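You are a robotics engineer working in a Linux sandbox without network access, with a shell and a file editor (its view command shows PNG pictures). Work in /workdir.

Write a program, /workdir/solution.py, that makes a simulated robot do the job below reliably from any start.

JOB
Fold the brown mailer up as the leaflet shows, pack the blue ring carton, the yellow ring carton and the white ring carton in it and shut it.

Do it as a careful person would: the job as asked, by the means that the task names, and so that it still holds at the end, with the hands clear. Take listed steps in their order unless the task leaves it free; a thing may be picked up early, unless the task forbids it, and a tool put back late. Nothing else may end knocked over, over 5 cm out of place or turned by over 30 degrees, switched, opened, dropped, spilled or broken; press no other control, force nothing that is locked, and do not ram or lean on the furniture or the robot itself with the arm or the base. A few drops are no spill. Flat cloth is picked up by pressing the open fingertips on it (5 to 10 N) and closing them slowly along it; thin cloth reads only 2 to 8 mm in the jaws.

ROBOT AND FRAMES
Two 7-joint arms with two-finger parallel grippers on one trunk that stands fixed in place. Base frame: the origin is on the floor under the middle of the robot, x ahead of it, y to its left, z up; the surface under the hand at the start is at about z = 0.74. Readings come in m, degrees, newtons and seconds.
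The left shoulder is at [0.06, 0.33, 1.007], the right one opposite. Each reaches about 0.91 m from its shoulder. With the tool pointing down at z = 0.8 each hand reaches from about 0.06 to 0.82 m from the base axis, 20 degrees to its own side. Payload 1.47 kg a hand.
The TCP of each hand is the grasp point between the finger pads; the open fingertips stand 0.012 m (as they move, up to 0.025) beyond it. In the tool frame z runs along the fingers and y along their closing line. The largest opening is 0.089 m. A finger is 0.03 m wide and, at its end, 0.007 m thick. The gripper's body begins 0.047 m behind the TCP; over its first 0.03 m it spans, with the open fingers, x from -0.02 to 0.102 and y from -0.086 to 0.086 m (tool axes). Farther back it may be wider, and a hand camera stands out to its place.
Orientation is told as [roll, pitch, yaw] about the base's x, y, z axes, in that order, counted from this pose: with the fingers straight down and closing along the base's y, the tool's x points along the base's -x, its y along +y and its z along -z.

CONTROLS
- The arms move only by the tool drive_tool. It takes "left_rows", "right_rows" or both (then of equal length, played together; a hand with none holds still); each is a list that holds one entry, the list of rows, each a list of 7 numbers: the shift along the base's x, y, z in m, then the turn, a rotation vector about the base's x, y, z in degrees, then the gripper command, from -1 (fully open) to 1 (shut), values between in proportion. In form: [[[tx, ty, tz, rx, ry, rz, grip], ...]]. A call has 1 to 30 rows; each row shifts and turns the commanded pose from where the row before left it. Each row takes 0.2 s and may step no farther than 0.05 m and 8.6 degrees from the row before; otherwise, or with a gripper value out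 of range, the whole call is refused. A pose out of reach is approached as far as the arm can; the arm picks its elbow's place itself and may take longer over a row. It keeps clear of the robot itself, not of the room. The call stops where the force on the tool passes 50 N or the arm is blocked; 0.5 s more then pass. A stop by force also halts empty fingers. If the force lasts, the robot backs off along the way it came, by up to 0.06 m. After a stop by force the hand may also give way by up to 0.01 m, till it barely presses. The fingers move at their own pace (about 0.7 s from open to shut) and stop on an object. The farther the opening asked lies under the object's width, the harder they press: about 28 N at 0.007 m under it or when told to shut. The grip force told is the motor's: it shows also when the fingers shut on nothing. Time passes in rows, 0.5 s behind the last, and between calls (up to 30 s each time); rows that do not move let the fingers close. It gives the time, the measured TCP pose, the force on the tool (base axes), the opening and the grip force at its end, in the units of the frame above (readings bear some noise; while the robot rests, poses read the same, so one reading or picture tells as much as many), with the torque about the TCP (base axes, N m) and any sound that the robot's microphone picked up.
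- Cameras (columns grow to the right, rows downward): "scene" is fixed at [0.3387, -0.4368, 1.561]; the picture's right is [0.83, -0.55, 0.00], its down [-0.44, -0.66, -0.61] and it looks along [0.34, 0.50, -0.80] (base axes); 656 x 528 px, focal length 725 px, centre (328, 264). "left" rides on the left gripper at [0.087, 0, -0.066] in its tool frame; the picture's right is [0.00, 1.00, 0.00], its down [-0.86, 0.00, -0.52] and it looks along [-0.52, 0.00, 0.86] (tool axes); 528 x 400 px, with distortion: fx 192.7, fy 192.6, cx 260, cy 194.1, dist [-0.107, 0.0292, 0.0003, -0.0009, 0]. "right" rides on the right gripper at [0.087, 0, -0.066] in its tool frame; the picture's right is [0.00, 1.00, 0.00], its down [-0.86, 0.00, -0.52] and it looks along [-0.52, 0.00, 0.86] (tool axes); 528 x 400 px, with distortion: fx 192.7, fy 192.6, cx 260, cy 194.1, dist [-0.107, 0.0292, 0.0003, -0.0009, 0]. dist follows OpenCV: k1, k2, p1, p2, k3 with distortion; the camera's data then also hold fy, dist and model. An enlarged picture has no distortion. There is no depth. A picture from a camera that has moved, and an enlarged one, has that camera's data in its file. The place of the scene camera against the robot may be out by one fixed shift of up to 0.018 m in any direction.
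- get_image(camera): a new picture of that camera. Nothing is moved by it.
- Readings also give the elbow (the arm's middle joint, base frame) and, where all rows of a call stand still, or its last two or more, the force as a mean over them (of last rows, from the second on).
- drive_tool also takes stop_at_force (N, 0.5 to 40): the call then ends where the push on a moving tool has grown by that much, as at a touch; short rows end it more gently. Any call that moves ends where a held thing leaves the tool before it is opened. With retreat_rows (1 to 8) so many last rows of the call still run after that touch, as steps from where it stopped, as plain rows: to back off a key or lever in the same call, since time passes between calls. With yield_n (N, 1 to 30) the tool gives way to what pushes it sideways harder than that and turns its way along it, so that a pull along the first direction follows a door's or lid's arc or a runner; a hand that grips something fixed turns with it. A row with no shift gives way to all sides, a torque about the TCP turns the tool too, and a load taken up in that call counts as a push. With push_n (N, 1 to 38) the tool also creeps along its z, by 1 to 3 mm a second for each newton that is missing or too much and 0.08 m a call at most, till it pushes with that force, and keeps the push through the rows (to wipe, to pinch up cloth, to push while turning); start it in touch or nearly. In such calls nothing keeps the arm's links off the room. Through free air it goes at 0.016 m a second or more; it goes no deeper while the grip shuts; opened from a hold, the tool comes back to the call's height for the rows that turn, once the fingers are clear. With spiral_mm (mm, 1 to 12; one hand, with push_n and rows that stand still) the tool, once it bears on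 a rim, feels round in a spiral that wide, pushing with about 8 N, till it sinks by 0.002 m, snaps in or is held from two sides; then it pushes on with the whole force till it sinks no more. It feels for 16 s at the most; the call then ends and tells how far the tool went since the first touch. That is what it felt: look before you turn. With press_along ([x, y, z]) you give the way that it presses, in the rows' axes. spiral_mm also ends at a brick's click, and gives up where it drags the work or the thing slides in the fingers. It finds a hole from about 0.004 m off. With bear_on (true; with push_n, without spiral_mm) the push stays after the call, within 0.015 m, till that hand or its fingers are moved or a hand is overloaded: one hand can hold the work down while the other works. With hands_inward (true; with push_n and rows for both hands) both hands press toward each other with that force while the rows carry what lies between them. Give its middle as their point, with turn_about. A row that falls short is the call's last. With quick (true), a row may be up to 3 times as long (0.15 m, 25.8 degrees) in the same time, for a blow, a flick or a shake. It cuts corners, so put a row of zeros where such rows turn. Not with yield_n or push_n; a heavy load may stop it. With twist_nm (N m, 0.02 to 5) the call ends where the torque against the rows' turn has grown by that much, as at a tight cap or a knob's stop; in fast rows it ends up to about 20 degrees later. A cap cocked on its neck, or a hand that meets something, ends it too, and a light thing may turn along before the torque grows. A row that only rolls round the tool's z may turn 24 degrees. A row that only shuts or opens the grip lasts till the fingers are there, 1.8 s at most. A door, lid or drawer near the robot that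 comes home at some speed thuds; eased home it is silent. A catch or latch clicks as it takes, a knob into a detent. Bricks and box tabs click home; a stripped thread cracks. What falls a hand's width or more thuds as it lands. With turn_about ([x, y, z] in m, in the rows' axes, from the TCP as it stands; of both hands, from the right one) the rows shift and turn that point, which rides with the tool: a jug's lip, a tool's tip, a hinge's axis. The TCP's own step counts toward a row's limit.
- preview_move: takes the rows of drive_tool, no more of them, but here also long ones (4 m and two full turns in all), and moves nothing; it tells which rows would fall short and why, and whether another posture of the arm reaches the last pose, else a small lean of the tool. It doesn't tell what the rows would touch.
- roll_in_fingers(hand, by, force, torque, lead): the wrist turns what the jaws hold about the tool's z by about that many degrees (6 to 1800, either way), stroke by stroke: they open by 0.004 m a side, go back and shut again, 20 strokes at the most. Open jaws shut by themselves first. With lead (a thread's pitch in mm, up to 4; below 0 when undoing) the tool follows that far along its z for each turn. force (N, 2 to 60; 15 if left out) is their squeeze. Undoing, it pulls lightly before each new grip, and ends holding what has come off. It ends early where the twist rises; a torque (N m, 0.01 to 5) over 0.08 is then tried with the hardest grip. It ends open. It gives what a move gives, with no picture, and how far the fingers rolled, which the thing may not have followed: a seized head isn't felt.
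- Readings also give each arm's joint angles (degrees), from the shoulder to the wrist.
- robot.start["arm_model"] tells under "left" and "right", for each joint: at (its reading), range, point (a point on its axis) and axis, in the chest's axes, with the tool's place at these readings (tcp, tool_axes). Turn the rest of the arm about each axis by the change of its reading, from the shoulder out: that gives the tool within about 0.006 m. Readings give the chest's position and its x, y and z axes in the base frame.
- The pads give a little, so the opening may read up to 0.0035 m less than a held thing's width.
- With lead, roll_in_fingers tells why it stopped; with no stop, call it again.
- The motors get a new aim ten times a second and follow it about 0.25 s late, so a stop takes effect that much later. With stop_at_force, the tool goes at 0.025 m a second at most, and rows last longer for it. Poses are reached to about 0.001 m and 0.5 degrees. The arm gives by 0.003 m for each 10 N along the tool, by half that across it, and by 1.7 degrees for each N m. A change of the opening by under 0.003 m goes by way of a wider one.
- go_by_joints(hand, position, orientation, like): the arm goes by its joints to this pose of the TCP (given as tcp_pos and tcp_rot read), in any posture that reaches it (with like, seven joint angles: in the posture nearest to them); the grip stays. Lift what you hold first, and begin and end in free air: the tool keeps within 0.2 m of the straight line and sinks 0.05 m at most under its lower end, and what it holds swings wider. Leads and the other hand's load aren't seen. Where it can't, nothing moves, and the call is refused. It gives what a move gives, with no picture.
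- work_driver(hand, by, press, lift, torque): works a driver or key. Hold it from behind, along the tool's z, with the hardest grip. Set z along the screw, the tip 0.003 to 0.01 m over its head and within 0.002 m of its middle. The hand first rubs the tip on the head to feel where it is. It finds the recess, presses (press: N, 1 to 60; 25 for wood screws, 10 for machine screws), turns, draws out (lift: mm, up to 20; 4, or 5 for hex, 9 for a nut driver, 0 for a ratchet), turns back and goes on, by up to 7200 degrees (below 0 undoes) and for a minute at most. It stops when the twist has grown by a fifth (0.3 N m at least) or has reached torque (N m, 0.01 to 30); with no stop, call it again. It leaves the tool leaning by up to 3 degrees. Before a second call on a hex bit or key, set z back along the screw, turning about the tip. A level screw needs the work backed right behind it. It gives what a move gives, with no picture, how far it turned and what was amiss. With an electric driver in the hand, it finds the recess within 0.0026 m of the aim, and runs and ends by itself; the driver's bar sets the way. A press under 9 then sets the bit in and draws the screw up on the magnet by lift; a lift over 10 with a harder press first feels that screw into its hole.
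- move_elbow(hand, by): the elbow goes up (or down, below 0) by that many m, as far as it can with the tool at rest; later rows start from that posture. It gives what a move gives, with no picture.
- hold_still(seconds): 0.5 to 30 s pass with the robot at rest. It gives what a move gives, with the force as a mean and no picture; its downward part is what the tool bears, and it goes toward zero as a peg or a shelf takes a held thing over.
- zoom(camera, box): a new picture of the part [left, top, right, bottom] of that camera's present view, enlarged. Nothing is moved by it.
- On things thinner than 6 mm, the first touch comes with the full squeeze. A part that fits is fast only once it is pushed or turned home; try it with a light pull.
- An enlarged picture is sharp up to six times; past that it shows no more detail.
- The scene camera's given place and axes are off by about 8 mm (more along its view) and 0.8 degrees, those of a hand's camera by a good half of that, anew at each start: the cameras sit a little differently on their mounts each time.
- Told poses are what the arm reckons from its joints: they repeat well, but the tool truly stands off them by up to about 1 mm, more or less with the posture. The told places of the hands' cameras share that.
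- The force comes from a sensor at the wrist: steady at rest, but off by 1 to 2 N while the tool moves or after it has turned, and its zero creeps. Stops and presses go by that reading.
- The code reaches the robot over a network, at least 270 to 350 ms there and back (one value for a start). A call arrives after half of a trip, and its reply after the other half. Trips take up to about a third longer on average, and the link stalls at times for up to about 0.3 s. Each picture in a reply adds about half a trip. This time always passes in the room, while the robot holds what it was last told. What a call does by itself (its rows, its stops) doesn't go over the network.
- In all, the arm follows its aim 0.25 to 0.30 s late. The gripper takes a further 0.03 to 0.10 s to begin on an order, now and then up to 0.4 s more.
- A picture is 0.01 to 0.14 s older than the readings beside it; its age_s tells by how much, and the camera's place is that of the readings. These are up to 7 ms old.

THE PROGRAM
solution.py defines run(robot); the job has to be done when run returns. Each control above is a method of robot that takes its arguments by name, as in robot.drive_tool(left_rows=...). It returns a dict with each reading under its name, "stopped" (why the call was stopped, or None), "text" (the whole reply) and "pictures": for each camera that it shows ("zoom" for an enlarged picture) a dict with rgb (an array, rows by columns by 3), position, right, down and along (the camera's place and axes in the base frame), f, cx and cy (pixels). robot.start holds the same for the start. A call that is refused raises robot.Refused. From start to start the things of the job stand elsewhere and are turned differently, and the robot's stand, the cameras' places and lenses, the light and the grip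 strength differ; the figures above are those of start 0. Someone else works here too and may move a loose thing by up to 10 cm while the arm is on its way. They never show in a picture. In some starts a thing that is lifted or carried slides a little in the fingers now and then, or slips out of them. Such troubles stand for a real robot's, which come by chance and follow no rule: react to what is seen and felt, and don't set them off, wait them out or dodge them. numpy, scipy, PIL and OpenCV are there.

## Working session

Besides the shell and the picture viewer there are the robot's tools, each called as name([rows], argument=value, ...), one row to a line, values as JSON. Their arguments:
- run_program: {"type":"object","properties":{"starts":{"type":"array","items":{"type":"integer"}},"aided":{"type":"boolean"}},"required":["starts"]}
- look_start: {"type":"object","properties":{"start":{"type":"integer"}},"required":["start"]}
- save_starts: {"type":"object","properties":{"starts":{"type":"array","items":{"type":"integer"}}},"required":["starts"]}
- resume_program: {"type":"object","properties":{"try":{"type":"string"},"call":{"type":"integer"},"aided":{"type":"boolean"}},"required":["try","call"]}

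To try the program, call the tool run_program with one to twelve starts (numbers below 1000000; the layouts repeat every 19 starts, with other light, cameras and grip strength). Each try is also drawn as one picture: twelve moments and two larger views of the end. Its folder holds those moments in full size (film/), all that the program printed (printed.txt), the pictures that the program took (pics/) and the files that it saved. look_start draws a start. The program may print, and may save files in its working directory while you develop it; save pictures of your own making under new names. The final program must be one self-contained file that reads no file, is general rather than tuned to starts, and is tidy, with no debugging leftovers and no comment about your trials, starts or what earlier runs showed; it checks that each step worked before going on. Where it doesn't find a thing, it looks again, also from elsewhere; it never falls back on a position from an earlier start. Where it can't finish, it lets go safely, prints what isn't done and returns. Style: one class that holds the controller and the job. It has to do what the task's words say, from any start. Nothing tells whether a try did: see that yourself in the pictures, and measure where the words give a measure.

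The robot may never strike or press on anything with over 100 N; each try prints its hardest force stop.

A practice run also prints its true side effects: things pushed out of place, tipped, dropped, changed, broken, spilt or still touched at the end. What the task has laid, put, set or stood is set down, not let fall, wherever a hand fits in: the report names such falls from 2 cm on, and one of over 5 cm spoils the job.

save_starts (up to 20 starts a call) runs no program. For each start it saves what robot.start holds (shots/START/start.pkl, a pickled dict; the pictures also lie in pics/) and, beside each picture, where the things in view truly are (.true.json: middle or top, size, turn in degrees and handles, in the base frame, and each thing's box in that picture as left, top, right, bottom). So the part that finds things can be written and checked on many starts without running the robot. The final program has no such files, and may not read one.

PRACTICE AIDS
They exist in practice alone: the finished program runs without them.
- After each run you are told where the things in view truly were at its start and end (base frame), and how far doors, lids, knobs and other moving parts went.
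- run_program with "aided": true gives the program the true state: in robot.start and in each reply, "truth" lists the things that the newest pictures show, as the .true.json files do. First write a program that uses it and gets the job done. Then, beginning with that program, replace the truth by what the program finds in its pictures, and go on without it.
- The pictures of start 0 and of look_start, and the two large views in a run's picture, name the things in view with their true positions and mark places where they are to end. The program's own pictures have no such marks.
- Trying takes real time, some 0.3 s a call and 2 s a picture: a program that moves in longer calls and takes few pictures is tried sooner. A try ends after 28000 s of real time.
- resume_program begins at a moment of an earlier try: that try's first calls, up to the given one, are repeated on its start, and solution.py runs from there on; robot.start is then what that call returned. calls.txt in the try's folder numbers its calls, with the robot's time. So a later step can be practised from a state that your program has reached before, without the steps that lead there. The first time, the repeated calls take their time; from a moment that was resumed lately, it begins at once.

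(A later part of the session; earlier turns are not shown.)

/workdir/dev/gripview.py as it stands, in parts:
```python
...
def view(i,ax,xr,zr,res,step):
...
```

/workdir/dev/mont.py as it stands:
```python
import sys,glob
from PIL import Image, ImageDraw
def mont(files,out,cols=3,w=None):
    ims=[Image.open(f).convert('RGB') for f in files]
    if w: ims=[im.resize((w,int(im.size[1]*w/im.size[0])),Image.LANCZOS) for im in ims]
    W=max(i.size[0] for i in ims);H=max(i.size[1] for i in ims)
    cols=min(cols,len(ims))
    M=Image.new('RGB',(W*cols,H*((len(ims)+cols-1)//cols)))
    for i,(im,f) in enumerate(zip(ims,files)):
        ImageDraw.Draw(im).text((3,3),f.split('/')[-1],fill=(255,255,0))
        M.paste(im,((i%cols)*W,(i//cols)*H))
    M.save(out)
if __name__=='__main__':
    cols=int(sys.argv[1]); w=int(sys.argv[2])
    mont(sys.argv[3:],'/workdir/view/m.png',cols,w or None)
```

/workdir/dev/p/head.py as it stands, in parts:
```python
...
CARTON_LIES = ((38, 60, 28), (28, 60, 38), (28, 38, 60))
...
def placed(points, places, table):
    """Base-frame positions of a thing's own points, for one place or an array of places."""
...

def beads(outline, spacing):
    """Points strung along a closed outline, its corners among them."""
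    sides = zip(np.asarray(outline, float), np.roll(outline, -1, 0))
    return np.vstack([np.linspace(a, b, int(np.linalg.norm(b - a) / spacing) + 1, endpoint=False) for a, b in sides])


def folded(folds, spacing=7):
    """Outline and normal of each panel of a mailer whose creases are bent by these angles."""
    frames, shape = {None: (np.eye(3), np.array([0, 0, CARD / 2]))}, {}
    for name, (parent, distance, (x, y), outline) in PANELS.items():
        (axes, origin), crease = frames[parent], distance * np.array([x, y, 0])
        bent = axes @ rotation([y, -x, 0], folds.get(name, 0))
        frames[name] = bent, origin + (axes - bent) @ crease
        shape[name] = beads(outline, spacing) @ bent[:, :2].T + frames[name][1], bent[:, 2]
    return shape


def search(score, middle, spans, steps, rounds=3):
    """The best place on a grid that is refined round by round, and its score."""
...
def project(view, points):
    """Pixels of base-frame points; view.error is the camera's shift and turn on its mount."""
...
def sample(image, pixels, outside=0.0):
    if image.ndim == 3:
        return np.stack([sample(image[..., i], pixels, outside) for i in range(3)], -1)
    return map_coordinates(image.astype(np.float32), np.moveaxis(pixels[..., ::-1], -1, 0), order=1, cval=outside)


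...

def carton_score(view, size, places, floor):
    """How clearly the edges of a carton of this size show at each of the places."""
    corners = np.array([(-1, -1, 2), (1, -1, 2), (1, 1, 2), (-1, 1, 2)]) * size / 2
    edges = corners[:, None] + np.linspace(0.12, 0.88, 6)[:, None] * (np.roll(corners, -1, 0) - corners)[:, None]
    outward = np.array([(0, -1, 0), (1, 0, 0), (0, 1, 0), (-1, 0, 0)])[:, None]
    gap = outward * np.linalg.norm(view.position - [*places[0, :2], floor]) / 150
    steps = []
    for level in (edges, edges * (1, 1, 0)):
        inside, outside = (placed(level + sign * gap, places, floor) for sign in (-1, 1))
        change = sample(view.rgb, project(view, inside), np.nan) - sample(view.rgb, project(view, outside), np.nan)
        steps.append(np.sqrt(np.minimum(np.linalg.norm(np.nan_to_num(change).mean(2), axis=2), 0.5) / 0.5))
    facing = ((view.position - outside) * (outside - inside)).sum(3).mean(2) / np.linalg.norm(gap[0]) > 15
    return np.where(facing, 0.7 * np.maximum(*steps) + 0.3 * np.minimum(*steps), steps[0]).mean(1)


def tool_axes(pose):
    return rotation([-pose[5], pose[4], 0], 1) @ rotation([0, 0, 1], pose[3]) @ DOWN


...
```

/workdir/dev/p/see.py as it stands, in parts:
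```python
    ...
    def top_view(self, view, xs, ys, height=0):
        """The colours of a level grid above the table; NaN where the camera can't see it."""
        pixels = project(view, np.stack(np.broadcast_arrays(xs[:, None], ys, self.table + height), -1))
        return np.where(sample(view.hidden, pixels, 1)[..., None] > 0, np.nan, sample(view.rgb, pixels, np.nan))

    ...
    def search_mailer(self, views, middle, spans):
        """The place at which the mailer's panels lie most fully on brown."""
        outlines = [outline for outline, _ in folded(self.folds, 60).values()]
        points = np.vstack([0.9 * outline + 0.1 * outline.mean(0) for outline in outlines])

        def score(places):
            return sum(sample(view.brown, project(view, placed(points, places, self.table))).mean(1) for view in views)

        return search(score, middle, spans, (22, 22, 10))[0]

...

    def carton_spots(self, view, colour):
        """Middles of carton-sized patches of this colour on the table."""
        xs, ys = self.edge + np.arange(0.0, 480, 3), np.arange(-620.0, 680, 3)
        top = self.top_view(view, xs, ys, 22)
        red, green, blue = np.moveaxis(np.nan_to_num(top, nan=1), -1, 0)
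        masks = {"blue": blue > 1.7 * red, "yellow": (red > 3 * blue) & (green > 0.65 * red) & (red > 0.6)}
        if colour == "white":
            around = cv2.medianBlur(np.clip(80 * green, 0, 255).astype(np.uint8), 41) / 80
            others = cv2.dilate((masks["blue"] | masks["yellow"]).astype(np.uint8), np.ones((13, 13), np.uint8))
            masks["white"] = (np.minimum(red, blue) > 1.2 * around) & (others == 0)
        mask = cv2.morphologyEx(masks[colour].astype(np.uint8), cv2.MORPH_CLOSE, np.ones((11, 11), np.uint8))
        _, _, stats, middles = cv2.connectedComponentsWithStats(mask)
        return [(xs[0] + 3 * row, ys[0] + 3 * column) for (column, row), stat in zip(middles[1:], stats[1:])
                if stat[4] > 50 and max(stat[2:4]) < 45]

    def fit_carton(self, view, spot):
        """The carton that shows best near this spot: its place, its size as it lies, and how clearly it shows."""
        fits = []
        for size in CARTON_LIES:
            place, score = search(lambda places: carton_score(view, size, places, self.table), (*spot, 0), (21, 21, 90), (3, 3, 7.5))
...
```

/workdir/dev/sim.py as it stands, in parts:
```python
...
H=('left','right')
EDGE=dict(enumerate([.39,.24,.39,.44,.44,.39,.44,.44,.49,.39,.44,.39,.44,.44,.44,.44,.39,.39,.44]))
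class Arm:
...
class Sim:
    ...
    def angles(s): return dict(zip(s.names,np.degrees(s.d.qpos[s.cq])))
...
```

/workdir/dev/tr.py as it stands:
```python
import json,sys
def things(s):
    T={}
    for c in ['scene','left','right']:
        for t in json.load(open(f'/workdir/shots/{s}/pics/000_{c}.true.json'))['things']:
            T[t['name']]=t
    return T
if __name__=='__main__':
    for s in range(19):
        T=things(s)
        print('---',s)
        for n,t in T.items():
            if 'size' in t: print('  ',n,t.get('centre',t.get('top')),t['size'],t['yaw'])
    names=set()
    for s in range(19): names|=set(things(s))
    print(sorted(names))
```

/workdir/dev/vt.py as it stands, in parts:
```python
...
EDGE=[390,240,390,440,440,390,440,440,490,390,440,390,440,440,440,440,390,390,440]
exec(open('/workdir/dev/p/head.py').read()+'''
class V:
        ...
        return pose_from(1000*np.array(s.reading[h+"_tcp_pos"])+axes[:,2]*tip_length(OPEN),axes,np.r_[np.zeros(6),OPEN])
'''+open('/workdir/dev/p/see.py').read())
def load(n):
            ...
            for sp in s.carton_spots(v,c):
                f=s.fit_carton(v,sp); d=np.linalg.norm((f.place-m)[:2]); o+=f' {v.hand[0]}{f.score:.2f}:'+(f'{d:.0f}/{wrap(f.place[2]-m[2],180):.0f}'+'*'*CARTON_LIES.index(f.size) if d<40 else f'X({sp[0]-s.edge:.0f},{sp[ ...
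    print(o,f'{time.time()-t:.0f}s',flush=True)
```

```bash
cd /workdir/dev; cat p/fold.py p/lid.py; cat main6.py; echo ------; cat main7.py
```

```text
    def pockets(self, slack, height, sense=1):
        return {"right": self.pose((152.7 + slack, sense * (74.5 + slack), height)), "left": self.pose((-152.7 - slack, -sense * (74.5 + slack), height))}

    def slide(self, goal):
        self.side = 1
        self.travel(self.pockets(7, 8), height=60)
        self.settle()
        self.move(self.pockets(7, 0), step=4)
        self.say('down')
        ways = [self.pockets(slack, 0) for slack in (7, 7, 4, 0.7)]
        for self.place in np.linspace(self.place, goal, 12):
            ways.append(self.pockets(0.7, 0))
        ways.append(self.pockets(5, 0))
        self.move({hand: [w[hand] for w in ways] for hand in HANDS}, step=6, push_n=3)
        self.say('slid')
        self.move(self.pockets(7, 40))
        self.settle()

    def raise_back_wall(self):
        self.side = 1
        self.travel({"left": self.pose((-25, -104, 12), 0, (-10, 0), at=(-14, 0, 0)), "right": self.pose((150, 180, 19), -90, (62, 0))}, height=60)
        self.move({"left": self.shifted("left", (0, 0, -24))}, step=3, rest=2)
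        self.say('seesaw', pic=2)
        self.move({"right": self.pose((100, 180, 19), -90, (62, 0))}, step=15)
        self.move({"left": self.shifted("left", (0, 0, 24))}, step=4)
        self.say('let')
        self.travel({"left": self.pose((-15, -35, 23), 0, (0, -30), OPEN, at=(14, 0, 0))}, height=45)
        self.press("left", 20)
        self.say('held', pic=1)
        for a0, a1 in ((20, 50), (55, 85), (90, 120)):
            self.move({"right": [self.behind_lid(a) for a in range(a0, a1 + 1, 5)]}, step=11)
            self.say(f'sweep{a1}', pic=a1>60)
        self.move({"right": [self.on_back_wall(120, x, r) for x, r in ((85, 95), (75, 62), (75, 45))]}, step=10)
        self.say('onwall', pic=2)
        for a in (130, 140, 150, 155, 160, 165, 170):
            self.move({"right": self.on_back_wall(a)}, step=3)
            self.say(f'push{a}', pic=(a == 160) * 2)
            if np.linalg.norm(self.force("right")) > 28: break
        self.move({"right": [self.on_back_wall(a) for a in (150, 135, 120)] + [self.pose(p, -180, (45, 0)) for p in ((80, 70, 45), (100, 140, 45), (190, 140, 60))]}, step=12)
        self.say('back', pic=2)

    def behind_lid(self, angle):
        y, z = polar(125, angle) + polar(np.interp(angle, (15, 90), (26, 15)), angle - 90) + (57.4, 1.5)
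        return self.pose((100, y, z), np.interp(angle, (60, 120), (-90, -180)), (np.interp(angle, (60, 120), (62, 50)), 0))

    def on_back_wall(self, angle, x=75, radius=45):
        y, z = polar(radius, angle) + polar(5.5, angle - 90) + (57.4, 1.5)
        return self.pose((x, y, z), -180, (40, 0), at=(-12, 5, -4))

    def on_front_wall(self, angle, radius=45):
        y, z = polar(radius, angle) + polar(1.5, angle - 90) + (57.4, 1.5)
        return self.pose((75, -y, z), -270, (10, -10), at=(14, -6.5, 0))

    def raise_front_wall(self):
        self.move({"left": self.shifted("left", (0, 0, 15))}, step=5)
        self.travel({"left": self.pose((-50, 2, 9), 0, (0, -6), OPEN, at=(14, 0, 0))}, height=15)
        self.press("left", 6)
        self.say('hold')
        self.move({"right": [self.pose((210, 100, 80), -180, (10, 0)), self.pose((210, -100, 80), -180, (10, 0)), self.pose((170, -135, 80), -180, (0, 0)), self.pose((120, -135, 40), -270, (0, -20))]})
        self.move({"right": [self.pose((60, y, z), -270, (10, -20)) for y, z in ((-140, 0), (-135, -31))]})
        self.say('below', pic=1)
        for a0, a1 in ((0, 40), (50, 80), (90, 100)):
            way = []
            for a in range(a0, a1 + 1, 10):
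                y, z = polar(51, a) + polar(1.5, a - 90) + (57.4, 1.5)
                way.append(self.pose((65, -y, z), -270, (10, np.interp(a, (40, 100), (-20, -10))), at=(0, -13.5, -np.interp(a, (0, 100), (28, 18)))))
            self.move({"right": way}, step=5)
            self.say(f'up{a1}', pic=a1<90)
        for a in (120, 140, 146):
            self.move({"right": self.on_front_wall(a)}, step=3)
            self.say(f'push{a}', pic=(a == 160) * 2)
            if np.linalg.norm(self.force("right")) > 28: break
        self.move({"right": [self.on_front_wall(a) for a in (135, 120, 100, 80, 60)]}, step=12)
        self.let_go("left")
        self.move({hand: self.home(hand) for hand in HANDS})
        self.say('back', pic=2)

    def hold_front_wall(self):
        grasp = self.pose((-55, -57.4, 24), 270, (-10, 0), CARD)
        self.travel({self.holder: self.pose((-55, -66, 24), 270, (-10, 0), 50)}, height=75)
        self.move({self.holder: grasp}, step=3)
        self.move({self.holder: self.shifted(self.holder, opening=0)}, rest=1)
        self.move({self.holder: self.shifted(self.holder, (0, 0, -2.5))}, rest=1)
        self.say('pinched', pic=1)

    def release_front_wall(self, hand):
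        self.move({hand: self.shifted(hand, opening=30)})
        self.move({hand: [self.shifted(hand, (0, 0, 60)), self.home(hand)]})

    def let_go(self, hand):
        self.move({hand: self.shifted(hand, (0, 0, 16))}, step=5)
        self.move({hand: self.shifted(hand, (0, 0, 75))})

    def on_ear(self, end, angle, radius=36):
        x, y = polar(radius, angle) + polar(1.5, angle - 90)
        lean = (np.interp(angle, (30, 120), (28, 5)), np.interp(angle, (50, 140), (0, -27))) if end > 0 else (5, 0)
        return self.pose((92.6 + x, end * (59 - y + 6.5 * np.cos(np.radians(angle))), 27), -270, lean, at=(-15, 0, -2))

    def fold_ear(self, end):
        start = self.on_ear(end, 0, 33) + np.r_[self.along((0, end * 38, 0)), 0, 0, 0, 0]
        outside = start + np.r_[self.along((20, 0, 50)), 0, 0, 0, 0]
        self.travel({self.worker: outside}, height=65)
        self.move({self.worker: start}, step=20)
        self.say('ear0', pic=end > 0)
        self.move({self.worker: [self.on_ear(end, a) for a in np.linspace(0, 174 if end > 0 else 153, 12)]}, step=10)
        self.say('ear', pic=1)
        self.move({self.worker: [self.on_ear(end, a) for a in (140, 110, 80, 50)] + [self.above(self.on_ear(end, 30, 75), 50)]}, step=20)
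        self.say('ear done', pic=2*(end>0))

    def on_side_wall(self, x, z, lean=0, opening=60):
        """The inner finger's back edge at this point."""
        return self.pose((x, -3, z), 0, (lean, 0), opening, at=(0, opening / 2 + 6.5, 0))

    def tilted(self, pose, tilt):
        """The holding hand's pose with the mailer tipped about the crease on its side."""
        return self.above(self.turned(pose, (-95.8, 0, 0), (0, -1, 0), tilt), tilt / 3)

    def lift_side_wall(self):
        hand, level = self.worker, self.aim[self.holder]
        self.travel({hand: self.on_side_wall(228, 5)}, height=70)
        self.move({self.holder: [self.tilted(level, t) for t in (2, 4, 6, 7)]}, rest=1)
        self.say('tilted', pic=1)
        self.move({hand: self.on_side_wall(212, 8)}, step=5)
        self.say('preload')
        self.move({hand: [self.under_side_wall(a) for a in range(20, 51, 5)], self.holder: [self.tilted(level, t) for t in range(6, -1, -1)]}, step=12)
        self.say('half', pic=1)
        self.move({hand: [self.under_side_wall(a) for a in range(55, 91, 5)]}, step=12)
        self.say('upright', pic=1)

    def under_side_wall(self, angle):
        x, z = polar(110, angle) + (95.8 + 8.5, -np.interp(angle, (20, 90), (26, 20)))
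        return self.on_side_wall(x, z, np.interp(angle, (20, 45), (0, 10)))

    def leave_side_wall(self):
        self.move({self.worker: [self.under_side_wall(a) for a in (75, 60, 45)] + [self.on_side_wall(215, 60), self.on_side_wall(215, 120)]})

    def square_walls(self):
        """Pull front and back upright by their ears, and hold them so from the other side."""
        worker, holder = self.worker, self.holder
        self.travel({worker: self.pose((98, 7, 30), opening=30)}, height=120)
        self.move({worker: self.pose((92.6, 7, 30), opening=CARD)}, step=2)
        self.move({worker: self.shifted(worker, opening=0)}, rest=1)
        self.say('ears pinched', pic=1)
        self.press(worker, 24, 26, self.along((0, -4, 0)))
        self.say('ears down', pic=1)
        self.move({holder: self.shifted(holder, opening=30)})
        self.travel({holder: self.pose((5, 0, 9), 270, (-12, 0), 30, at=(-14, 0, 0))}, height=70)
        self.press(holder, 6, 26)
        self.say('base held', pic=1)
        eased = self.above(self.measured(worker), 3.8)
        self.move({worker: eased}, step=4, rest=1)
        for _ in range(3):
            self.say('easing')
            missing = eased[2] - self.measured(worker)[2]
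            if missing > 0.4:
                self.move({worker: self.shifted(worker, (0, 0, missing))}, rest=1)
        self.say('eased', pic=2)
        self.let_go(holder)
        self.travel({holder: self.pose((-97, 2, 18), opening=30)}, height=80)
        self.move({holder: self.pose((-92.6, 2, 18), opening=10)}, step=2)
        self.press(holder, 15)
        self.move({holder: self.shifted(holder, opening=0)}, rest=1)
        self.say('clamped', pic=2)

    def over_side_wall(self, angle):
        x, z = polar(np.interp(angle, (0, 90), (40, 49)), 90 + angle) + polar(np.interp(angle, (0, 90), (1.5, 5)), angle)
        return self.on_side_wall(95.8 + x, 56.5 + z, 10)

    def astride_side_wall(self, angle):
        x, z = polar(np.interp(angle, (100, 150), (40, 46)), 90 + angle) + polar(1.5, angle) + (89, np.interp(angle, (160, 180), (56.5, 59)))
        lean = np.interp(angle, (110, 160), (10, 0))
        opening = (np.interp(angle, (100, 130), (108, 97.3)) - x) / np.cos(np.radians(lean))
        return self.pose((x, -3, z), 0, (lean, 0), opening, at=(0, opening / 2, 0))

    def roll_side_wall(self):
        hand = self.worker
        self.move({hand: [self.over_side_wall(a) for a in range(10, 91, 10)]}, step=10)
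        self.say('over', pic=1)
        for angles in ((100, 110), (120, 130, 140, 150), (158, 166), (173, 180)):
            self.move({hand: [self.astride_side_wall(a) for a in angles]}, step=3)
            self.say(f'roll{angles[-1]}', pic=1)
        self.move({hand: self.shifted(hand, opening=0)}, rest=2)
        self.say('squeezed', pic=1)
        for _ in range(4):
            if self.opening(hand) < 11:
                break
            self.move({hand: [self.pose((92.4, -3, 16), 0, (lean, 0)) for lean in (4, 8, 4, 0, -3, 0)]}, rest=2)
            self.say('rocked')
        self.move({hand: self.shifted(hand, opening=12)})
        self.move({hand: [self.pose((92.4, 10, 34), 0, (0, -35), 12), self.pose((92.4, 28, 23), 0, (0, -35), 9.5)]}, step=6)
        self.say('leaned')
        self.press(hand, 8, 24)
        self.say('seated', pic=2)
        self.move({hand: self.pose((92.4, 28, 23), 0, (0, -35), 9.5)}, step=6)
        self.move({hand: [self.pose((92.4, 10, 34), 0, (0, -35), 30), self.pose((92.4, -3, 24), opening=30)]}, step=10)
        self.say('let')

    def push_up_side_wall(self):
        hand = self.worker
        self.move({hand: self.shifted(hand, opening=10)})
        self.travel({hand: self.on_side_wall(222, 20, 10)}, height=110)
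        self.say('second', pic=1)
        self.move({hand: [self.under_side_wall(a) for a in range(30, 91, 5)]}, step=12)
        self.say('upright', pic=1)

    def pack(self, hand, carton, spot):
        x, y, turn = carton
        yaw = wrap(turn - (60 if hand == "left" else -60), 180) + (60 if hand == "left" else -60)
        grasp = np.r_[np.array([x, y]) - polar(12, yaw), self.table + 11, yaw, 0, 0, 70]
        self.travel({hand: grasp}, height=80)
        self.move({hand: self.shifted(hand, opening=30)}, rest=2)
        self.say('grasped')
        self.move({hand: self.shifted(hand, (0, 0, 68))})
        self.say('lifted')
        over = self.pose((spot[0], spot[1] - 12, 79), opening=30)
        self.move({hand: [np.r_[self.home(hand)[:2], over[2:]], over, self.above(over, -55)]}, step=25)
        self.move({hand: self.above(over, -68)}, step=3, stop_at_force=3)
        self.say('set', pic=1)
        self.move({hand: self.shifted(hand, opening=44)}, rest=1)
        self.move({hand: [self.shifted(hand, (0, 0, 70)), self.home(hand)]})

    def hold_side_wall(self):
        hand = self.holder
        self.travel({hand: self.pose((-97, -28, 35), 0, (0, -12), 36)}, height=80)
        self.move({hand: self.pose((-92.4, -28, 35), 0, (0, -12), 0)}, step=2, rest=1)
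        self.move({hand: self.shifted(hand, (0, 0, -2))})
        self.say('side held', pic=1)

    def on_lid(self, pose):
        """A pose made for an upright lid, leaned back with the open lid."""
        return self.turned(pose, (0, 60, 56.8), (-1, 0, 0), 17)

    def on_flap(self, bend, opening=0, back=0):
        """Astride the tuck flap, which is bent by this angle."""
        x, z = polar(back, 65) + (40, 192)
        return self.on_lid(self.turned(self.pose((x, 60, z), -90, (25, 0), opening), (0, 60, 168.3), (1, 0, 0), bend))

    def crease_flap(self):
        hand = self.worker
        self.travel({hand: self.on_flap(0, 60, 50)}, height=235)
        self.move({hand: self.on_flap(0, 60)}, step=20)
        self.move({hand: self.on_flap(0)}, rest=1)
        self.say('flap', pic=1)
        self.move({hand: [self.on_flap(bend) for bend in np.linspace(7, 105, 15)]}, step=10)
        self.say('bent', pic=2)
        self.move({hand: [self.on_flap(bend) for bend in np.linspace(98, 56, 7)]}, step=10)
        self.move({hand: self.on_flap(56, 30)})
        self.move({hand: self.on_flap(56, 30, 50)})
        self.say('flap done', pic=1)

    def on_wing(self, x, forward, opening=42):
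        """The inner corner of the front finger's pad at this offset from the wing's crease."""
        return self.on_lid(self.pose((84.4 + x, 60 - forward, 118), -90, (50, 0), opening, at=(15, -opening / 2, 0)))

    def astride_wing(self, bend, opening=0, back=0):
        x, z = polar(back, 45) + (115, 123)
        return self.on_lid(self.turned(self.pose((x, 60, z), -90, (45, 0), opening), (84.4, 60, 0), (0, 0, -1), bend))

    def fold_wing(self):
        hand = self.worker
        self.travel({hand: self.astride_wing(0, 46, 55)}, height=150)
        self.move({hand: self.astride_wing(0, 46)}, step=20)
        self.move({hand: self.astride_wing(0)}, rest=1)
        self.move({hand: [self.astride_wing(bend) for bend in np.linspace(7, 84, 12)]}, step=10)
        self.say('twisted', pic=2)
        self.move({hand: [self.astride_wing(bend) for bend in np.linspace(77, 42, 6)]}, step=10)
        self.move({hand: self.astride_wing(42, 26)})
        self.move({hand: [self.astride_wing(42, 26, 50), self.on_wing(56, 24), self.on_wing(42, 8)]}, step=20)
        self.say('behind', pic=1)
        for p in ((28, 20), (16, 25), (0, 24)):
            self.move({hand: self.on_wing(*p)}, step=8)
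            self.say('wing')
        self.move({hand: [self.on_wing(-12, 24, 32), self.on_wing(-22, 21, 26), self.on_wing(-28, 15, 18)]}, step=6)
        self.say('in', pic=1)
        self.move({hand: self.on_wing(-28, 6, 7)}, step=4, rest=1)
        self.say('flat', pic=2)
        self.move({hand: [self.on_wing(-26, 20, 34), self.on_wing(0, 30), self.on_wing(45, 30)]}, step=15)
        self.say('wing done', pic=1)

    def over_box(self, y, z, lean, opening):
        """The middle of the front fingertip at (y, z), the jaws closing from front to back."""
        return self.turned(self.pose((22, y, z), -90, (12, 0), opening, at=(-12, -opening / 2 - 3.2, -1.5)), (0, y, z), (1, 0, 0), lean)

    def on_flap_face(self, gape, bend, opening=30):
        """The front fingertip on the outside of the flap, with the lid open by gape and the flap bent by bend."""
        slope = gape - bend
        y, z = polar(111.5, gape) + polar(np.interp(slope, (-85, 50), (26, 33)), slope) + polar(5, slope + 90)
        return self.over_box(np.interp(bend, (75, 95), (56.5, 61)) - y, 56.8 + z, np.interp(slope, (-10, 40), (15, 0)), opening)

    def shut_lid(self):
        hand = self.worker
        backstop = lambda *point: self.pose(point, 180, (-14, 10), 80, at=(-16, 0, -4))
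        self.travel({self.holder: backstop(-215, 85, 50)})
        self.travel({hand: self.on_flap_face(120, 55)}, height=225)
        self.say('over', pic=1)
        self.move({hand: [self.on_flap_face(gape, np.interp(gape, (80, 105), (72, 55))) for gape in range(110, 49, -10)]}, step=10)
        self.say('wings in', pic=2)
        self.move({hand: self.on_flap_face(42, 72)}, step=10)
        self.move({self.holder: [backstop(-10, 85, 40), backstop(-10, 61, 40)]}, step=25)
        self.say('backed', pic=1)
        for p in ((39, 85, 40), (37, 96, 50), (34, 106, 60), (26, 106, 70), (18, 104, 70)):
            self.move({hand: self.on_flap_face(*p)}, step=4)
            self.say('tuck', pic=1 + (p[0] == 34))
        self.move({hand: self.over_box(-54, 63, 3, 66)}, step=4)
        self.say('tucked', pic=1)
        self.move({hand: [self.over_box(-75, 64, 2, 66), self.over_box(-105, 64, 0, 66), self.over_box(-105, 55, 0, 66)]}, step=6, rest=1)
        self.say('pressed', pic=1)
        self.move({hand: self.shifted(hand, (0, 0, 50))})
        self.say('shut', pic=2)
class Dev(Job,Dbg):
    def re(s):
        if not s.fake: s.shot()
        s.place=s.true_place()
    def main(s):
        say=s.say; s.say=lambda *a,**k:None
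        C={n:s.things()[n+' ring carton'] for n in ('blue','yellow','white')}; C={n:(c['centre'][0]*1000,c['centre'][1]*1000,c['yaw']+90) for n,c in C.items()}
        s.place=s.true_place(); s.slide([455,70,0]); say('slid'); s.re(); s.raise_back_wall(); s.re(); s.raise_front_wall(); s.re()
        s.say=lambda t,**k:None if t.startswith(('ear0','ear done','tilted','preload')) else say(t,**k)
        s.say('walls')
        s.hold_front_wall(); s.fold_ear(1); s.fold_ear(-1)
        s.side=-1; s.hold_front_wall(); s.release_front_wall('left'); s.fold_ear(1); s.fold_ear(-1); s.lift_side_wall(); s.leave_side_wall(); s.pinch_ears()
        s.clamp_ears(); s.push_up_side_wall(); s.roll_side_wall()
        s.side=1; s.move({'right':s.pose((92.6,0,5),0,opening=10)},step=4); s.lift_side_wall(); s.roll_side_wall()
        s.move({h:s.shifted(h,opening=30) for h in HANDS}); s.move({h:[s.shifted(h,(0,0,60)),s.home(h)] for h in HANDS}); s.say('sides',pic=2)
        s.re(); s.pack('left',C['blue'],(-47,20)); s.pack('left',C['yellow'],(47,20)); s.pack('right',C['white'],(0,-19)); s.say('packed',pic=2); s.re()
        s.side=-1; s.hold_side_wall(); s.fold_wing(); s.side=1; s.hold_side_wall(); s.release_front_wall('right'); s.crease_flap(); s.fold_wing(); s.release_front_wall('left')
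        s.re(); s.shut_lid(); s.let_go('left'); s.say('end',pic=2)
------
class Dev(Job,Dbg):
    def re(s):
        if not s.fake: s.shot()
        s.place=s.true_place()
    def main(s):
        C=dict(blue=(582,338,243),yellow=(723,434,259),white=(572,-263,250))
        s.resume(-1,right=-270); s.aim['right'][2]-=2.5; s.place=s.place+s.along((0,-2,0))
        s.square_walls(); s.push_up_side_wall(); s.roll_side_wall()
        if s.shown['Lt']<80: return
        s.side=1; s.move({'left':s.shifted('left',opening=0)},rest=1)
        s.move({'right':s.pose((92.6,2,5))},step=4); s.move({'right':s.shifted('right',opening=12)}); s.say('free')
        s.lift_side_wall(); s.roll_side_wall()
        s.move({h:s.shifted(h,opening=30) for h in HANDS}); s.move({h:[s.shifted(h,(0,0,60)),s.home(h)] for h in HANDS}); s.say('sides',pic=2); s.settle()
        if min(s.shown['Li'],s.shown['Ri'])<80: return
        s.re(); s.pack('left',C['blue'],(-47,20)); s.pack('left',C['yellow'],(47,20)); s.pack('right',C['white'],(0,-19)); s.say('packed',pic=2); s.re()
        s.side=-1; s.hold_side_wall(); s.fold_wing(); s.side=1; s.hold_side_wall(); s.release_front_wall('right'); s.crease_flap(); s.fold_wing(); s.release_front_wall('left')
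        s.re(); s.shut_lid(); s.let_go('left'); s.say('end',pic=2)
```

```bash
cd /workdir/dev; python -c "
from tr import things
EDGE=[390,240,390,440,440,390,440,440,490,390,440,390,440,440,440,440,390,390,440]
for n in range(19):
    T=things(n); s=f'{n} e{EDGE[n]} '
    for k,v in T.items():
        if k.startswith('brown mailer ') : continue
        c=v.get('centre') or v.get('top')
        s+=f\"{k[:6]}({c[0]*1000-EDGE[n]:.0f},{c[1]*1000:.0f},{(v.get('yaw',0)+270)%360-180:.0f}) \"
    print(s)
print(things(0))
" | cut -c1-2500
```

```text
0 e390 brown (115,-10,25) blue r(92,283,-96) yellow(198,339,-102) white (337,-226,-45) steel (225,505,0) 
1 e240 brown (125,43,-12) blue r(299,316,-170) yellow(123,286,27) white (165,-338,-4) 
2 e390 brown (203,-113,-37) blue r(111,346,137) yellow(243,158,-123) white (85,-361,86) 
3 e440 brown (112,73,-20) blue r(157,442,4) yellow(97,354,5) white (150,-293,109) 
4 e440 brown (162,-201,106) blue r(59,282,-104) yellow(267,187,152) white (74,-432,-120) 
5 e390 brown (160,38,0) blue r(218,414,-69) yellow(262,272,-112) white (158,-255,45) 
6 e440 brown (150,48,145) blue r(260,361,-22) yellow(90,318,117) white (143,-233,-84) 
7 e440 brown (126,217,-31) blue r(113,499,87) yellow(319,316,-120) white (255,-135,-133) steel (225,605,0) 
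8 e490 brown (185,-36,142) blue r(103,309,135) yellow(281,264,135) white (90,-287,-125) 
9 e390 brown (223,-125,-139) blue r(64,315,74) yellow(210,251,46) white (205,-439,94) steel (225,405,0) 
10 e440 brown (115,104,3) blue r(348,429,97) yellow(259,334,-140) white (225,-198,138) 
11 e390 brown (179,-108,50) blue r(232,238,110) yellow(366,249,110) white (349,-365,125) pink w(210,885,90) sprue (225,640,0) steel (225,455,0) patter(210,835,0) 
12 e440 brown (133,36,35) blue r(283,304,-16) yellow(161,381,19) white (205,-299,-15) 
13 e440 brown (144,-22,-24) blue r(222,249,14) yellow(379,181,99) white (134,-379,147) steel (225,405,0) 
14 e440 brown (163,130,-64) blue r(313,283,-155) yellow(122,310,-155) white (158,-275,-70) 
15 e440 brown (114,15,-13) blue r(102,297,-159) yellow(315,246,-2) white (356,-273,1) 
16 e390 brown (108,74,-1) blue r(192,338,-117) yellow(333,434,-101) white (182,-263,-110) steel (225,555,0) 
17 e390 brown (130,-53,2) blue r(161,239,125) yellow(285,116,-98) white (336,-304,173) 
18 e440 brown (131,66,-30) blue r(106,335,117) yellow(276,325,118) white (191,-203,67) 
{'brown mailer': {'name': 'brown mailer', 'centre': [0.505, -0.01, 0.741], 'size': [0.191, 0.115, 0.003], 'yaw': -65.0, 'tilt': 0, 'foot_top_z': [0.74, 0.743], 'box': [254, 144, 349, 217]}, 'blue ring carton': {'name': 'blue ring carton', 'centre': [0.482, 0.283, 0.754], 'size': [0.038, 0.06, 0.028], 'yaw': 174.0, 'tilt': 0, 'foot_top_z': [0.74, 0.768], 'box': [410, 168, 449, 191]}, 'brown mailer inside': {'name': 'brown mailer inside', 'top': [0.509, -0.008, 0.743], 'size': [0.147, 0.088], 'yaw': -65.0}, 'yellow ring carton': {'name': 'yellow ring carton', 'centre': [0.588, 0.339, 0.754], 'size': [0.038, 0.06, 0.028], 'yaw': 168.0, 'tilt': 0, 'foot_top_z': [0.74, 0.768], 'box': [414, 205,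 448, 227]}, 'white ring carton': {'name': 'white ring carton', 'centre': [0.727, -0.226, 0.754], 'size': [0.038, 0.06, 0.028], 'yaw': -135.0, 'tilt': 0, 'foot_top_z': [0.74, 0.768], 'box': [206, 243, 232, 267]}, 'brown mailer left inner wall': {'name': 'brown mailer left inner wall', 'centre': [0.427, 0.158, 0.741], 'handles': [[0.419, 0.175, 0.741]], 'moves': 'turns', 'axis': [0.91, 0.42, 0.0], 'pivot': [0.439, 0.133, 0.741], 'now': 0.0, 'shut_open': [90.0, 0.0], 'box': [367, 125, 398, 179]}, 'brown mailer left wall top': {'name': 'brown mailer left wall top', 'centre': [0.44, 0.13, 0.741], 'moves': 'turns', 'axis': [0.91, 0.42, 0.0], 'pivot': [0.442, 0.127, 0.741], 'now': 0.0, 'shut_open': [90.0, 0.0], 'box': [364, 135, 375, 180]}, 'brown mailer left back ear': {'name': 'brown mailer left back ear', 'centre': [0.532, 0.132, 0.741], 'handles': [[0.519, 0.149, 0.741]], 'moves': 'turns', 'axis': [0.91, 0.42, 0.0], 'pivot': [0.544, 0.11, 0.741], 'now': 0.0, 'shut_open': [90.0, 0.0], 'box': [349, 183, 372, 207]}, 'brown mailer left outer wall': {'name': 'brown mailer left outer wall', 'centre': [0.453, 0.102, 0.741], 'moves': 'turns', 'axis': [0.91, 0.42, 0.0], 'pivot': [0.465, 0.077, 0.741], 'now': -0.0, 'shut_open': [90.0, 0.0], 'box': [338, 134, 372, 190]}, 'brown mailer left lid wing': {'name': 'brown mailer left lid wing', 'centre': [0.615, 0.157, 0.741], 'handles': [[0.619, 0.178, 0.741]], 'moves': 'turns', 'axis': [0.91, 0.42, 0.0], 'pivot': [0.621, 0.137, 0.741], 'now': 0.0, 'shut_open': [90.0, 0.0], 'box': [349, 208, 372, 230]}, 'steel flask': {'name': 'steel flask', 'centre': [0.615, 0.505, 0.807], 'size': [0.112, 0.112, 0.135], 'yaw': -90.0, 'tilt': 0, 'foot_top_z': [0.74, 0.875], 'box': [454, 204, 540, 278]}, 'brown mailer front wall': {'name': 'brown mailer fro
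```

View /workdir/start0/pics/000_scene.png

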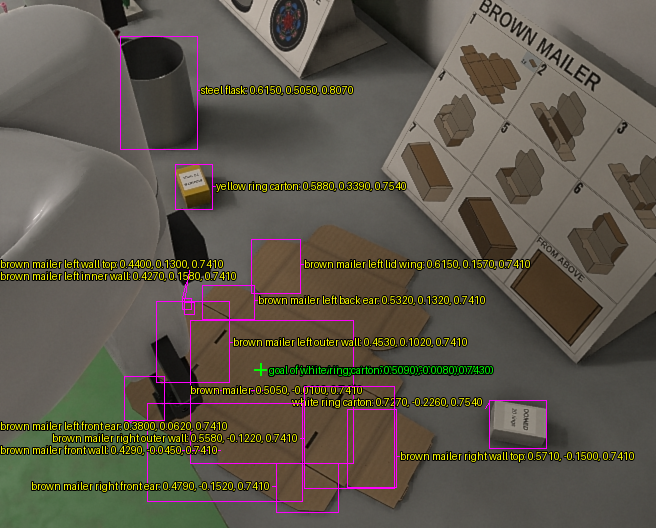

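```bash
cd /workdir/dev; python mont.py 3 528 ../shots/{4,9,1}/pics/000_left.png ../shots/{4,9,1}/pics/000_right.png
```

```text
(no output)
```

View /workdir/view/m.png

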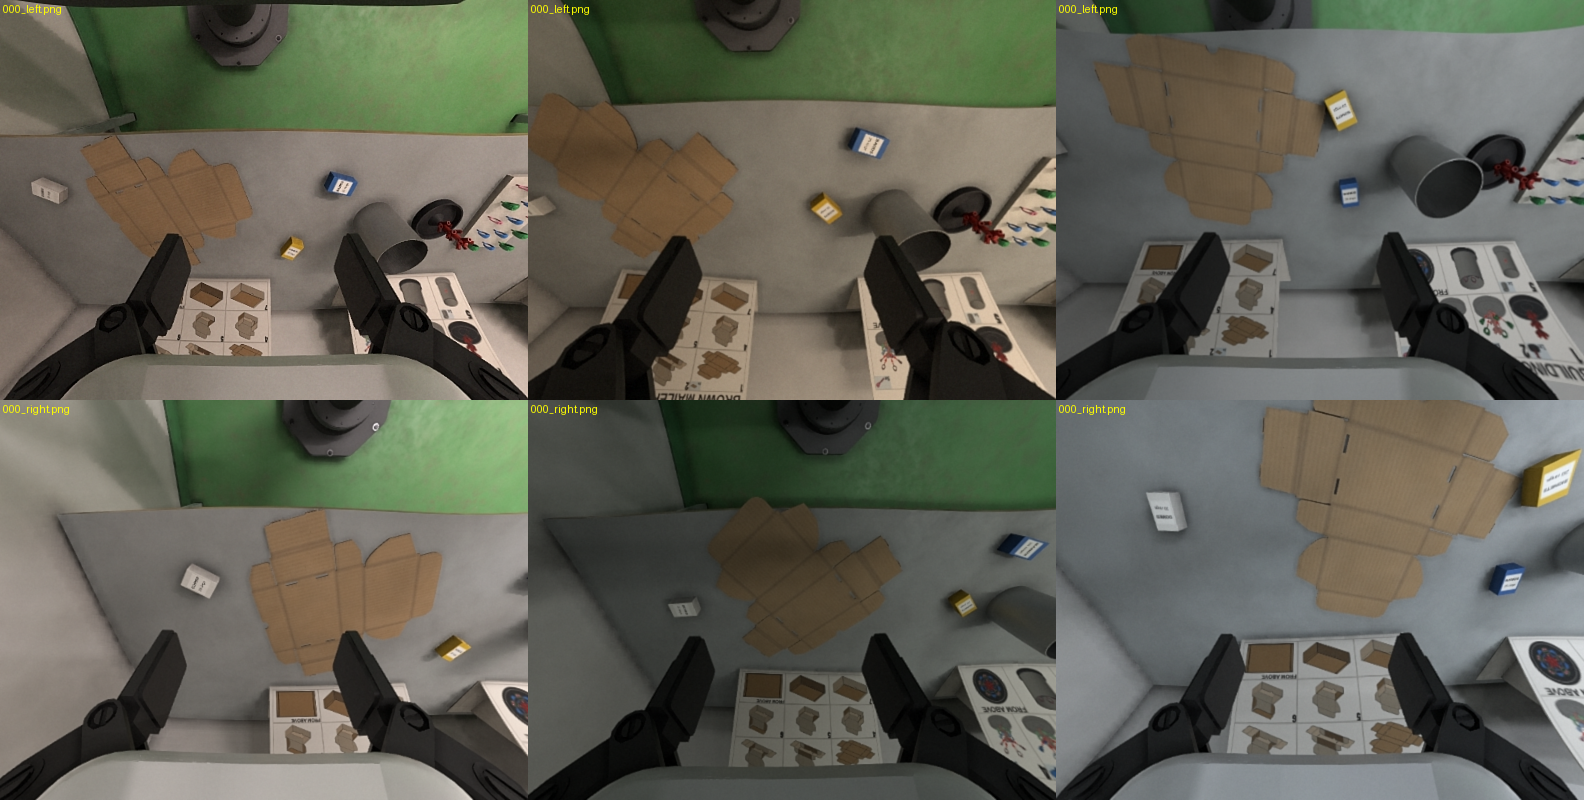

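```bash
cd /workdir/dev; python - <<'E'
import re
h=open('p/head.py').read()
h=h.replace('''def beads(outline, spacing):''','''def beads(outline, spacing=7):''')
h=h.replace('''def folded(folds, spacing=7):
    """Outline and normal of each panel of a mailer whose creases are bent by these angles."""''','''def dots(outline, spacing=20):
    """Points spread evenly inside an outline."""
    ticks = np.arange(-290.0, 291, spacing)
    inside = [dot for dot in itertools.product(ticks, ticks) if cv2.pointPolygonTest(np.float32(outline), dot, False) > 0]
    return np.reshape(inside, (-1, 2))


def folded(folds, points_of=beads):
    """Points and normal of each panel of a mailer whose creases are bent by these angles."""''')
h=h.replace("beads(outline, spacing) @","points_of(outline) @")
a=h.index('def carton_score'); b=h.index('def tool_axes')
h=h[:a]+'''def tone(rgb, colour):
    """A measure that is greater by about one on a carton of this colour than on the table."""
    red, green, blue = np.moveaxis(np.log(rgb), -1, 0)
    tones = {"blue": np.clip((blue - red) / 0.9, 0, 1),
             "yellow": np.clip((np.minimum(red, green) - blue - 0.35) / 0.6, 0, 1) * (red - green < 0.5)}
    tones["white"] = np.where(tones["blue"] + tones["yellow"] < 0.3, np.maximum(blue, -0.6) / 0.4, np.nan)
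    return tones[colour]


def carton_score(view, tones, size, places, floor):
    """How clearly the edges of a carton of this size show in a picture's tones, at each of the places."""
    corners = np.array([(-1, -1, 2), (1, -1, 2), (1, 1, 2), (-1, 1, 2)]) * size / 2
    edges = corners[:, None] + np.linspace(0.1, 0.9, 6)[:, None] * (np.roll(corners, -1, 0) - corners)[:, None]
    outward = np.array([(0, -1, 0), (1, 0, 0), (0, 1, 0), (-1, 0, 0)])[:, None]
    gap = np.linalg.norm(view.position - [*places[0, :2], floor]) / 140
    steps = []
    for level in (edges, edges * (1, 1, 0)):
        inside, outside = (placed(level + sign * gap * outward, places, floor) for sign in (-1, 1))
        steps.append(np.nan_to_num(sample(tones, project(view, inside), np.nan) - sample(tones, project(view, outside), np.nan)).mean(2))
    facing = ((view.position - outside) * (outside - inside)).sum(3).mean(2) > 30 * gap
    return np.tanh(np.maximum(steps[0], 0) + facing * abs(steps[1])).mean(1)


'''+h[b:]
open('p/head.py','w').write(h)
s=open('p/see.py').read()
s=s.replace('''        outlines = [outline for outline, _ in folded(self.folds, 60).values()]
        points = np.vstack([0.9 * outline + 0.1 * outline.mean(0) for outline in outlines])
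''','''        points = np.vstack([points for points, _ in folded(self.folds, dots).values()])
''')
a=s.index('    def carton_spots')
s=s[:a]+'''    def carton_spots(self, view, colour):
        """Middles of carton-sized patches of this colour on the table."""
        xs, ys = self.edge + np.arange(0.0, 480, 3), np.arange(-620.0, 680, 3)
        tones = tone(self.top_view(view, xs, ys, 22), colour)
        around = cv2.medianBlur(np.clip(100 + 40 * np.nan_to_num(tones), 0, 255).astype(np.uint8), 51) / 40 - 2.5
        mask = cv2.morphologyEx((tones - around > 0.5).astype(np.uint8), cv2.MORPH_CLOSE, np.ones((9, 9), np.uint8))
        _, _, stats, middles = cv2.connectedComponentsWithStats(mask)
        return [(xs[0] + 3 * row, ys[0] + 3 * column) for (column, row), stat in zip(middles[1:], stats[1:])
                if stat[4] > 80 and max(stat[2:4]) < 45]

    def fit_carton(self, view, colour, spot):
        """The carton that shows best near this spot: its place, its size as it lies, and how clearly it shows."""
        tones, fits = tone(view.rgb, colour), []
        for size in CARTON_LIES:
            place, score = search(lambda places: carton_score(view, tones, size, places, self.table),
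                                  (*spot, 0), (18, 18, 90), (3, 3, 7.5))
            fits.append(SimpleNamespace(place=place, size=size, score=score - 0.06 * CARTON_LIES.index(size)))
        return max(fits, key=lambda fit: fit.score)
'''
open('p/see.py','w').write(s)
E
sed -i 's/CARTON_LIES = .*/CARTON_LIES = ((38, 60, 28), (28, 60, 38))/; s/image.astype(np.float32), np.moveaxis/np.asarray(image, np.float32), np.moveaxis/' p/head.py
sed -i 's/s.fit_carton(v,sp)/s.fit_carton(v,c,sp)/; s/EDGE=\[390,240,390,440,440/EDGE=[390,240,390,440,390/' vt.py; sed -i 's/\[.39,.24,.39,.44,.44/[.39,.24,.39,.44,.39/' sim.py
export OMP_NUM_THREADS=1 OPENBLAS_NUM_THREADS=1; python vt.py 0 10 > /tmp/a & python vt.py 10 19 > /tmp/b; wait; cat /tmp/a /tmp/b
```

```text
0 edge -14 -13 [-7.2 -4.7  0.6] [-5.8 -1.6 -0.2] q0.99 1s |b l0.52:5/0 r0.48:5/1 |y l0.57:5/3 r0.45:34/-2 |w l0.36:X(15,-53) l0.35:X(17,227) l0.21:X(100,282) l0.26:X(144,168) l0.50:X(209,340) l0.28:X(265,-53) l0.79:8/2 l0.44:X(466,185) r0.35:X(10,-67) r0.36:X(103,289) r0.32:X(136,145) r0.56:X(211,347) r0.29:X(254,-95) r0.41:X(314,501) r0.83:7/-1 r0.55:X(467,128) r0.69:X(470,492) 3s
1 edge -8 -9 [-3.9 -6.3  0.9] [-1.6 -8.1  0.7] q0.98 1s |b l0.33:18/-2 r0.41:36/-25 |y r0.48:7/-7 |w l0.41:X(21,-91) l0.27:X(7,626) l0.49:X(130,280) l0.26:X(265,142) l0.35:X(309,311) r0.94:9/1 r0.27:X(266,121) r0.40:X(309,318) r0.28:X(315,465) r0.51:X(463,581) 2s
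2 edge -6 -8 [-1.7  3.   0.3] [0.  0.2 0.3] q0.99 1s |b l0.50:2/0 |y l0.50:1/4 r0.54:X(239,130) |w l0.32:X(121,351) l0.30:X(185,-258) l0.47:X(256,158) r0.97:1/-0 r0.30:X(191,-293) r0.38:X(241,34) 2s
3 edge -10 -10 [-10.  -16.8   1.1] [-3.  -6.6 -0.5] q0.97 1s |b l0.42:3/-1 r0.40:33/-36 |y l0.37:16/2 r0.54:X(100,330) |w l0.50:X(109,351) l0.83:11/-3 l0.37:X(170,440) l0.53:X(469,21) l0.43:X(472,155) r0.35:X(8,109) r0.46:X(110,357) r0.89:9/-2 r0.55:X(464,-74) 2s
4 edge -7 -7 [5.4 5.4 0.7] [0.6 0.1 0.5] q0.99 1s |b l0.50:2/2 |y l0.43:23/-43 r0.65:39/4 |w l0.39:X(45,-136) l0.87:1/0 l0.38:X(119,287) l0.84:X(197,661) l0.73:X(315,632) l0.41:X(331,191) l0.85:X(468,561) r0.36:X(47,-162) r0.91:0/0 r0.55:X(332,200) r0.73:X(469,428) r0.49:X(471,-255) 3s
5 edge -6 -7 [-0.2 13.3 -1.1] [ 0.2  0.9 -0.5] q0.97 1s |b l0.50:5/8 |y l0.55:4/4 r0.50:36/-1 |w l0.55:3/7 l0.32:X(230,419) l0.31:X(268,-62) l0.56:X(276,273) l0.42:X(333,499) l0.51:X(471,161) r0.96:0/0 r0.23:X(207,-570) r0.32:X(263,-102) r0.38:X(258,158) r0.51:X(456,-60) r0.49:X(466,117) 3s
6 edge -10 -8 [ -6.4 -11.3  -0.6] [-0.7 -3.5  0.3] q0.98 1s |b l0.37:3/-1 |y l0.52:11/7 r0.47:31/36 |w l0.48:X(101,318) l0.43:X(133,221) l0.79:5/-3 l0.34:X(274,361) r0.42:X(21,235) r0.54:X(102,326) r0.40:X(130,201) r0.82:4/-0 r0.38:X(276,369) r0.60:X(471,80) 3s
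7 edge -12 -7 [-1.6  5.4 -0.1] [ 0.3 -8.6 -0.4] q0.98 1s |b l0.52:9/-2 |y l0.44:23/2 r0.41:X(308,284) |w l0.31:X(137,61) l0.29:X(125,492) l0.74:14/1 l0.44:X(337,304) l0.38:X(432,399) l0.51:X(447,273) r0.44:X(13,229) r0.33:X(64,416) r0.35:X(135,29) r0.16:X(156,-534) r0.48:X(153,370) r0.39:X(162,477) r0.80:11/0 r0.34:X(313,605) r0.65:X(338,314) r0.61:X(458,154) 3s
8 edge -7 -4 [ 0.7  9.1 -0.9] [ 3.9  1.9 -0.3] q0.98 1s |b l0.47:6/0 |y l0.40:22/-41 r0.57:37/2 |w l0.37:X(12,-56) l0.27:X(114,313) l0.43:X(297,267) l0.69:X(466,509) l0.43:X(472,242) r0.34:X(12,-83) r0.23:X(109,417) r0.87:3/0 r0.43:X(116,322) r0.45:X(300,277) r0.65:X(473,111) 3s
9 edge -15 -8 [ -3.8 -14.3   0.1] [ 0.2 -2.8 -0.3] q0.97 1s |b l0.47:2/1 |y l0.46:2/2 r0.49:31/1 |w l0.26:X(28,635) l0.39:X(73,316) l0.82:X(199,661) l0.29:X(204,-271) l0.53:34/14 l0.51:X(221,251) l0.69:X(308,626) r0.60:X(37,-105) r0.47:X(8,210) r0.90:4/-2 r0.30:X(222,-291) r0.67:X(223,259) r0.44:X(296,389) 3s
10 edge -1 -2 [-1.6 -8.7  1.4] [5.6 0.8 0.1] q0.99 1s |b l0.49:10/3 r0.46:30/36 |y l0.41:15/2 r0.46:27/0 |w l0.46:X(23,257) l0.35:X(196,253) l0.83:7/3 l0.46:X(274,337) l0.38:X(366,435) r0.48:X(24,234) r0.32:X(198,235) r0.87:7/-2 r0.31:X(232,-19) r0.69:X(273,344) r0.33:X(364,440) 3s
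11 edge 0 -4 [16.1  0.4  1.1] [ 5.5 -8.1  0.4] q0.99 1s |b l0.49:7/0 r0.46:9/4 |y r0.58:X(361,222) |w l0.40:X(246,224) l0.49:X(470,166) r0.36:X(137,30) r0.36:X(248,241) r0.79:11/-2 r0.49:X(385,254) r0.55:X(466,161) r0.55:X(467,-77) 2s
12 edge -7 -7 [ 3.8 -1.8  0.6] [0.5 0.2 0.2] q0.98 1s |b l0.32:2/-56 |y l0.35:14/1 r0.53:31/-28 |w l0.31:X(132,208) l0.63:X(174,386) l0.81:3/0 l0.35:X(297,307) l0.43:X(454,175) l0.57:X(454,46) r0.27:X(23,-47) r0.36:X(135,187) r0.89:2/0 r0.41:X(296,314) r0.42:X(356,222) 3s
13 edge 4 1 [ 8.7 -4.9  0.7] [ 9.1  1.9 -0.3] q0.99 1s |b l0.32:10/-12 r0.42:22/-45 |y l0.45:18/0 r0.50:29/11 |w l0.80:8/1 l0.38:X(237,253) l0.58:X(317,588) l0.47:X(398,184) r0.49:X(156,456) r0.90:8/3 r0.31:X(170,-186) r0.47:X(237,261) r0.44:X(297,391) r0.52:X(401,190) 3s
14 edge -8 -9 [ 2.1 -7.8 -2.7] [-0.8 -0.6 -0.4] q0.97 1s |b l0.37:2/59 r0.36:38/6 |y l0.36:12/4 r0.46:28/-42 |w l0.32:X(71,-5) l0.31:X(103,239) l0.60:X(135,311) l0.86:3/-2 l0.55:X(312,668) l0.25:X(331,284) l0.60:X(472,527) r0.27:X(72,-28) r0.37:X(105,216) r0.22:X(128,447) r0.49:X(134,319) r0.86:3/-1 r0.39:X(331,293) r0.53:X(398,236) r0.63:X(470,79) 3s
15 edge -8 -5 [  4.7 -10.1   0.8] [3.9 2.  0.5] q0.99 1s |b l0.32:11/3 r0.45:23/-37 |y l0.36:22/9 r0.51:25/-37 |w l0.31:X(112,302) l0.29:X(230,138) l0.62:X(331,250) l0.77:7/-0 l0.51:X(465,67) l0.43:X(465,194) r0.33:X(6,49) r0.37:X(113,309) r0.23:X(135,476) r0.60:X(332,257) r0.81:6/-0 r0.61:X(458,55) r0.55:X(464,-40) 3s
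16 edge -3 -9 [  5.9 -12.9   1. ] [-2.1 -1.9  0.3] q0.96 1s |b l0.51:2/3 |y l0.48:1/10 r0.46:40/1 |w l0.26:X(197,222) l0.55:4/2 l0.33:X(204,338) l0.28:X(219,-30) l0.37:X(346,435) l0.48:X(455,-124) l0.46:X(466,258) l0.56:X(468,127) r0.37:X(22,-105) r0.93:3/-1 r0.30:X(201,195) r0.44:X(204,345) r0.29:X(220,-59) r0.62:X(346,440) r0.65:X(468,253) r0.72:X(470,542) 3s
17 edge -11 -8 [ 0.3 -3.2  1.3] [0.1 2.  0.4] q0.96 1s |b l0.59:5/1 r0.53:6/2 |y l0.55:3/8 r0.46:27/45 |w l0.86:X(191,663) l0.32:X(172,245) l0.39:X(212,103) l0.32:X(245,-151) l0.39:X(299,118) l0.70:X(311,627) l0.79:3/0 l0.73:X(464,583) r0.22:X(134,382) r0.42:X(173,254) r0.36:X(210,84) r0.32:X(244,-175) r0.41:X(294,393) r0.49:X(319,123) r0.84:2/1 r0.51:X(450,629) 3s
18 edge -5 -6 [ 5.3  0.  -1.1] [ 0.5 -2.8 -0.8] q0.98 1s |b l0.51:4/7 r0.47:6/2 |y l0.52:6/-5 r0.58:X(271,305) |w l0.38:X(14,112) l0.32:X(139,-90) l0.27:X(118,334) l0.85:5/-1 l0.41:X(292,325) r0.39:X(15,86) r0.26:X(136,-111) r0.42:X(150,221) r0.79:4/0 r0.52:X(294,333) r0.31:X(313,552) r0.53:X(467,-1) r0.62:X(468,79) 3s
```

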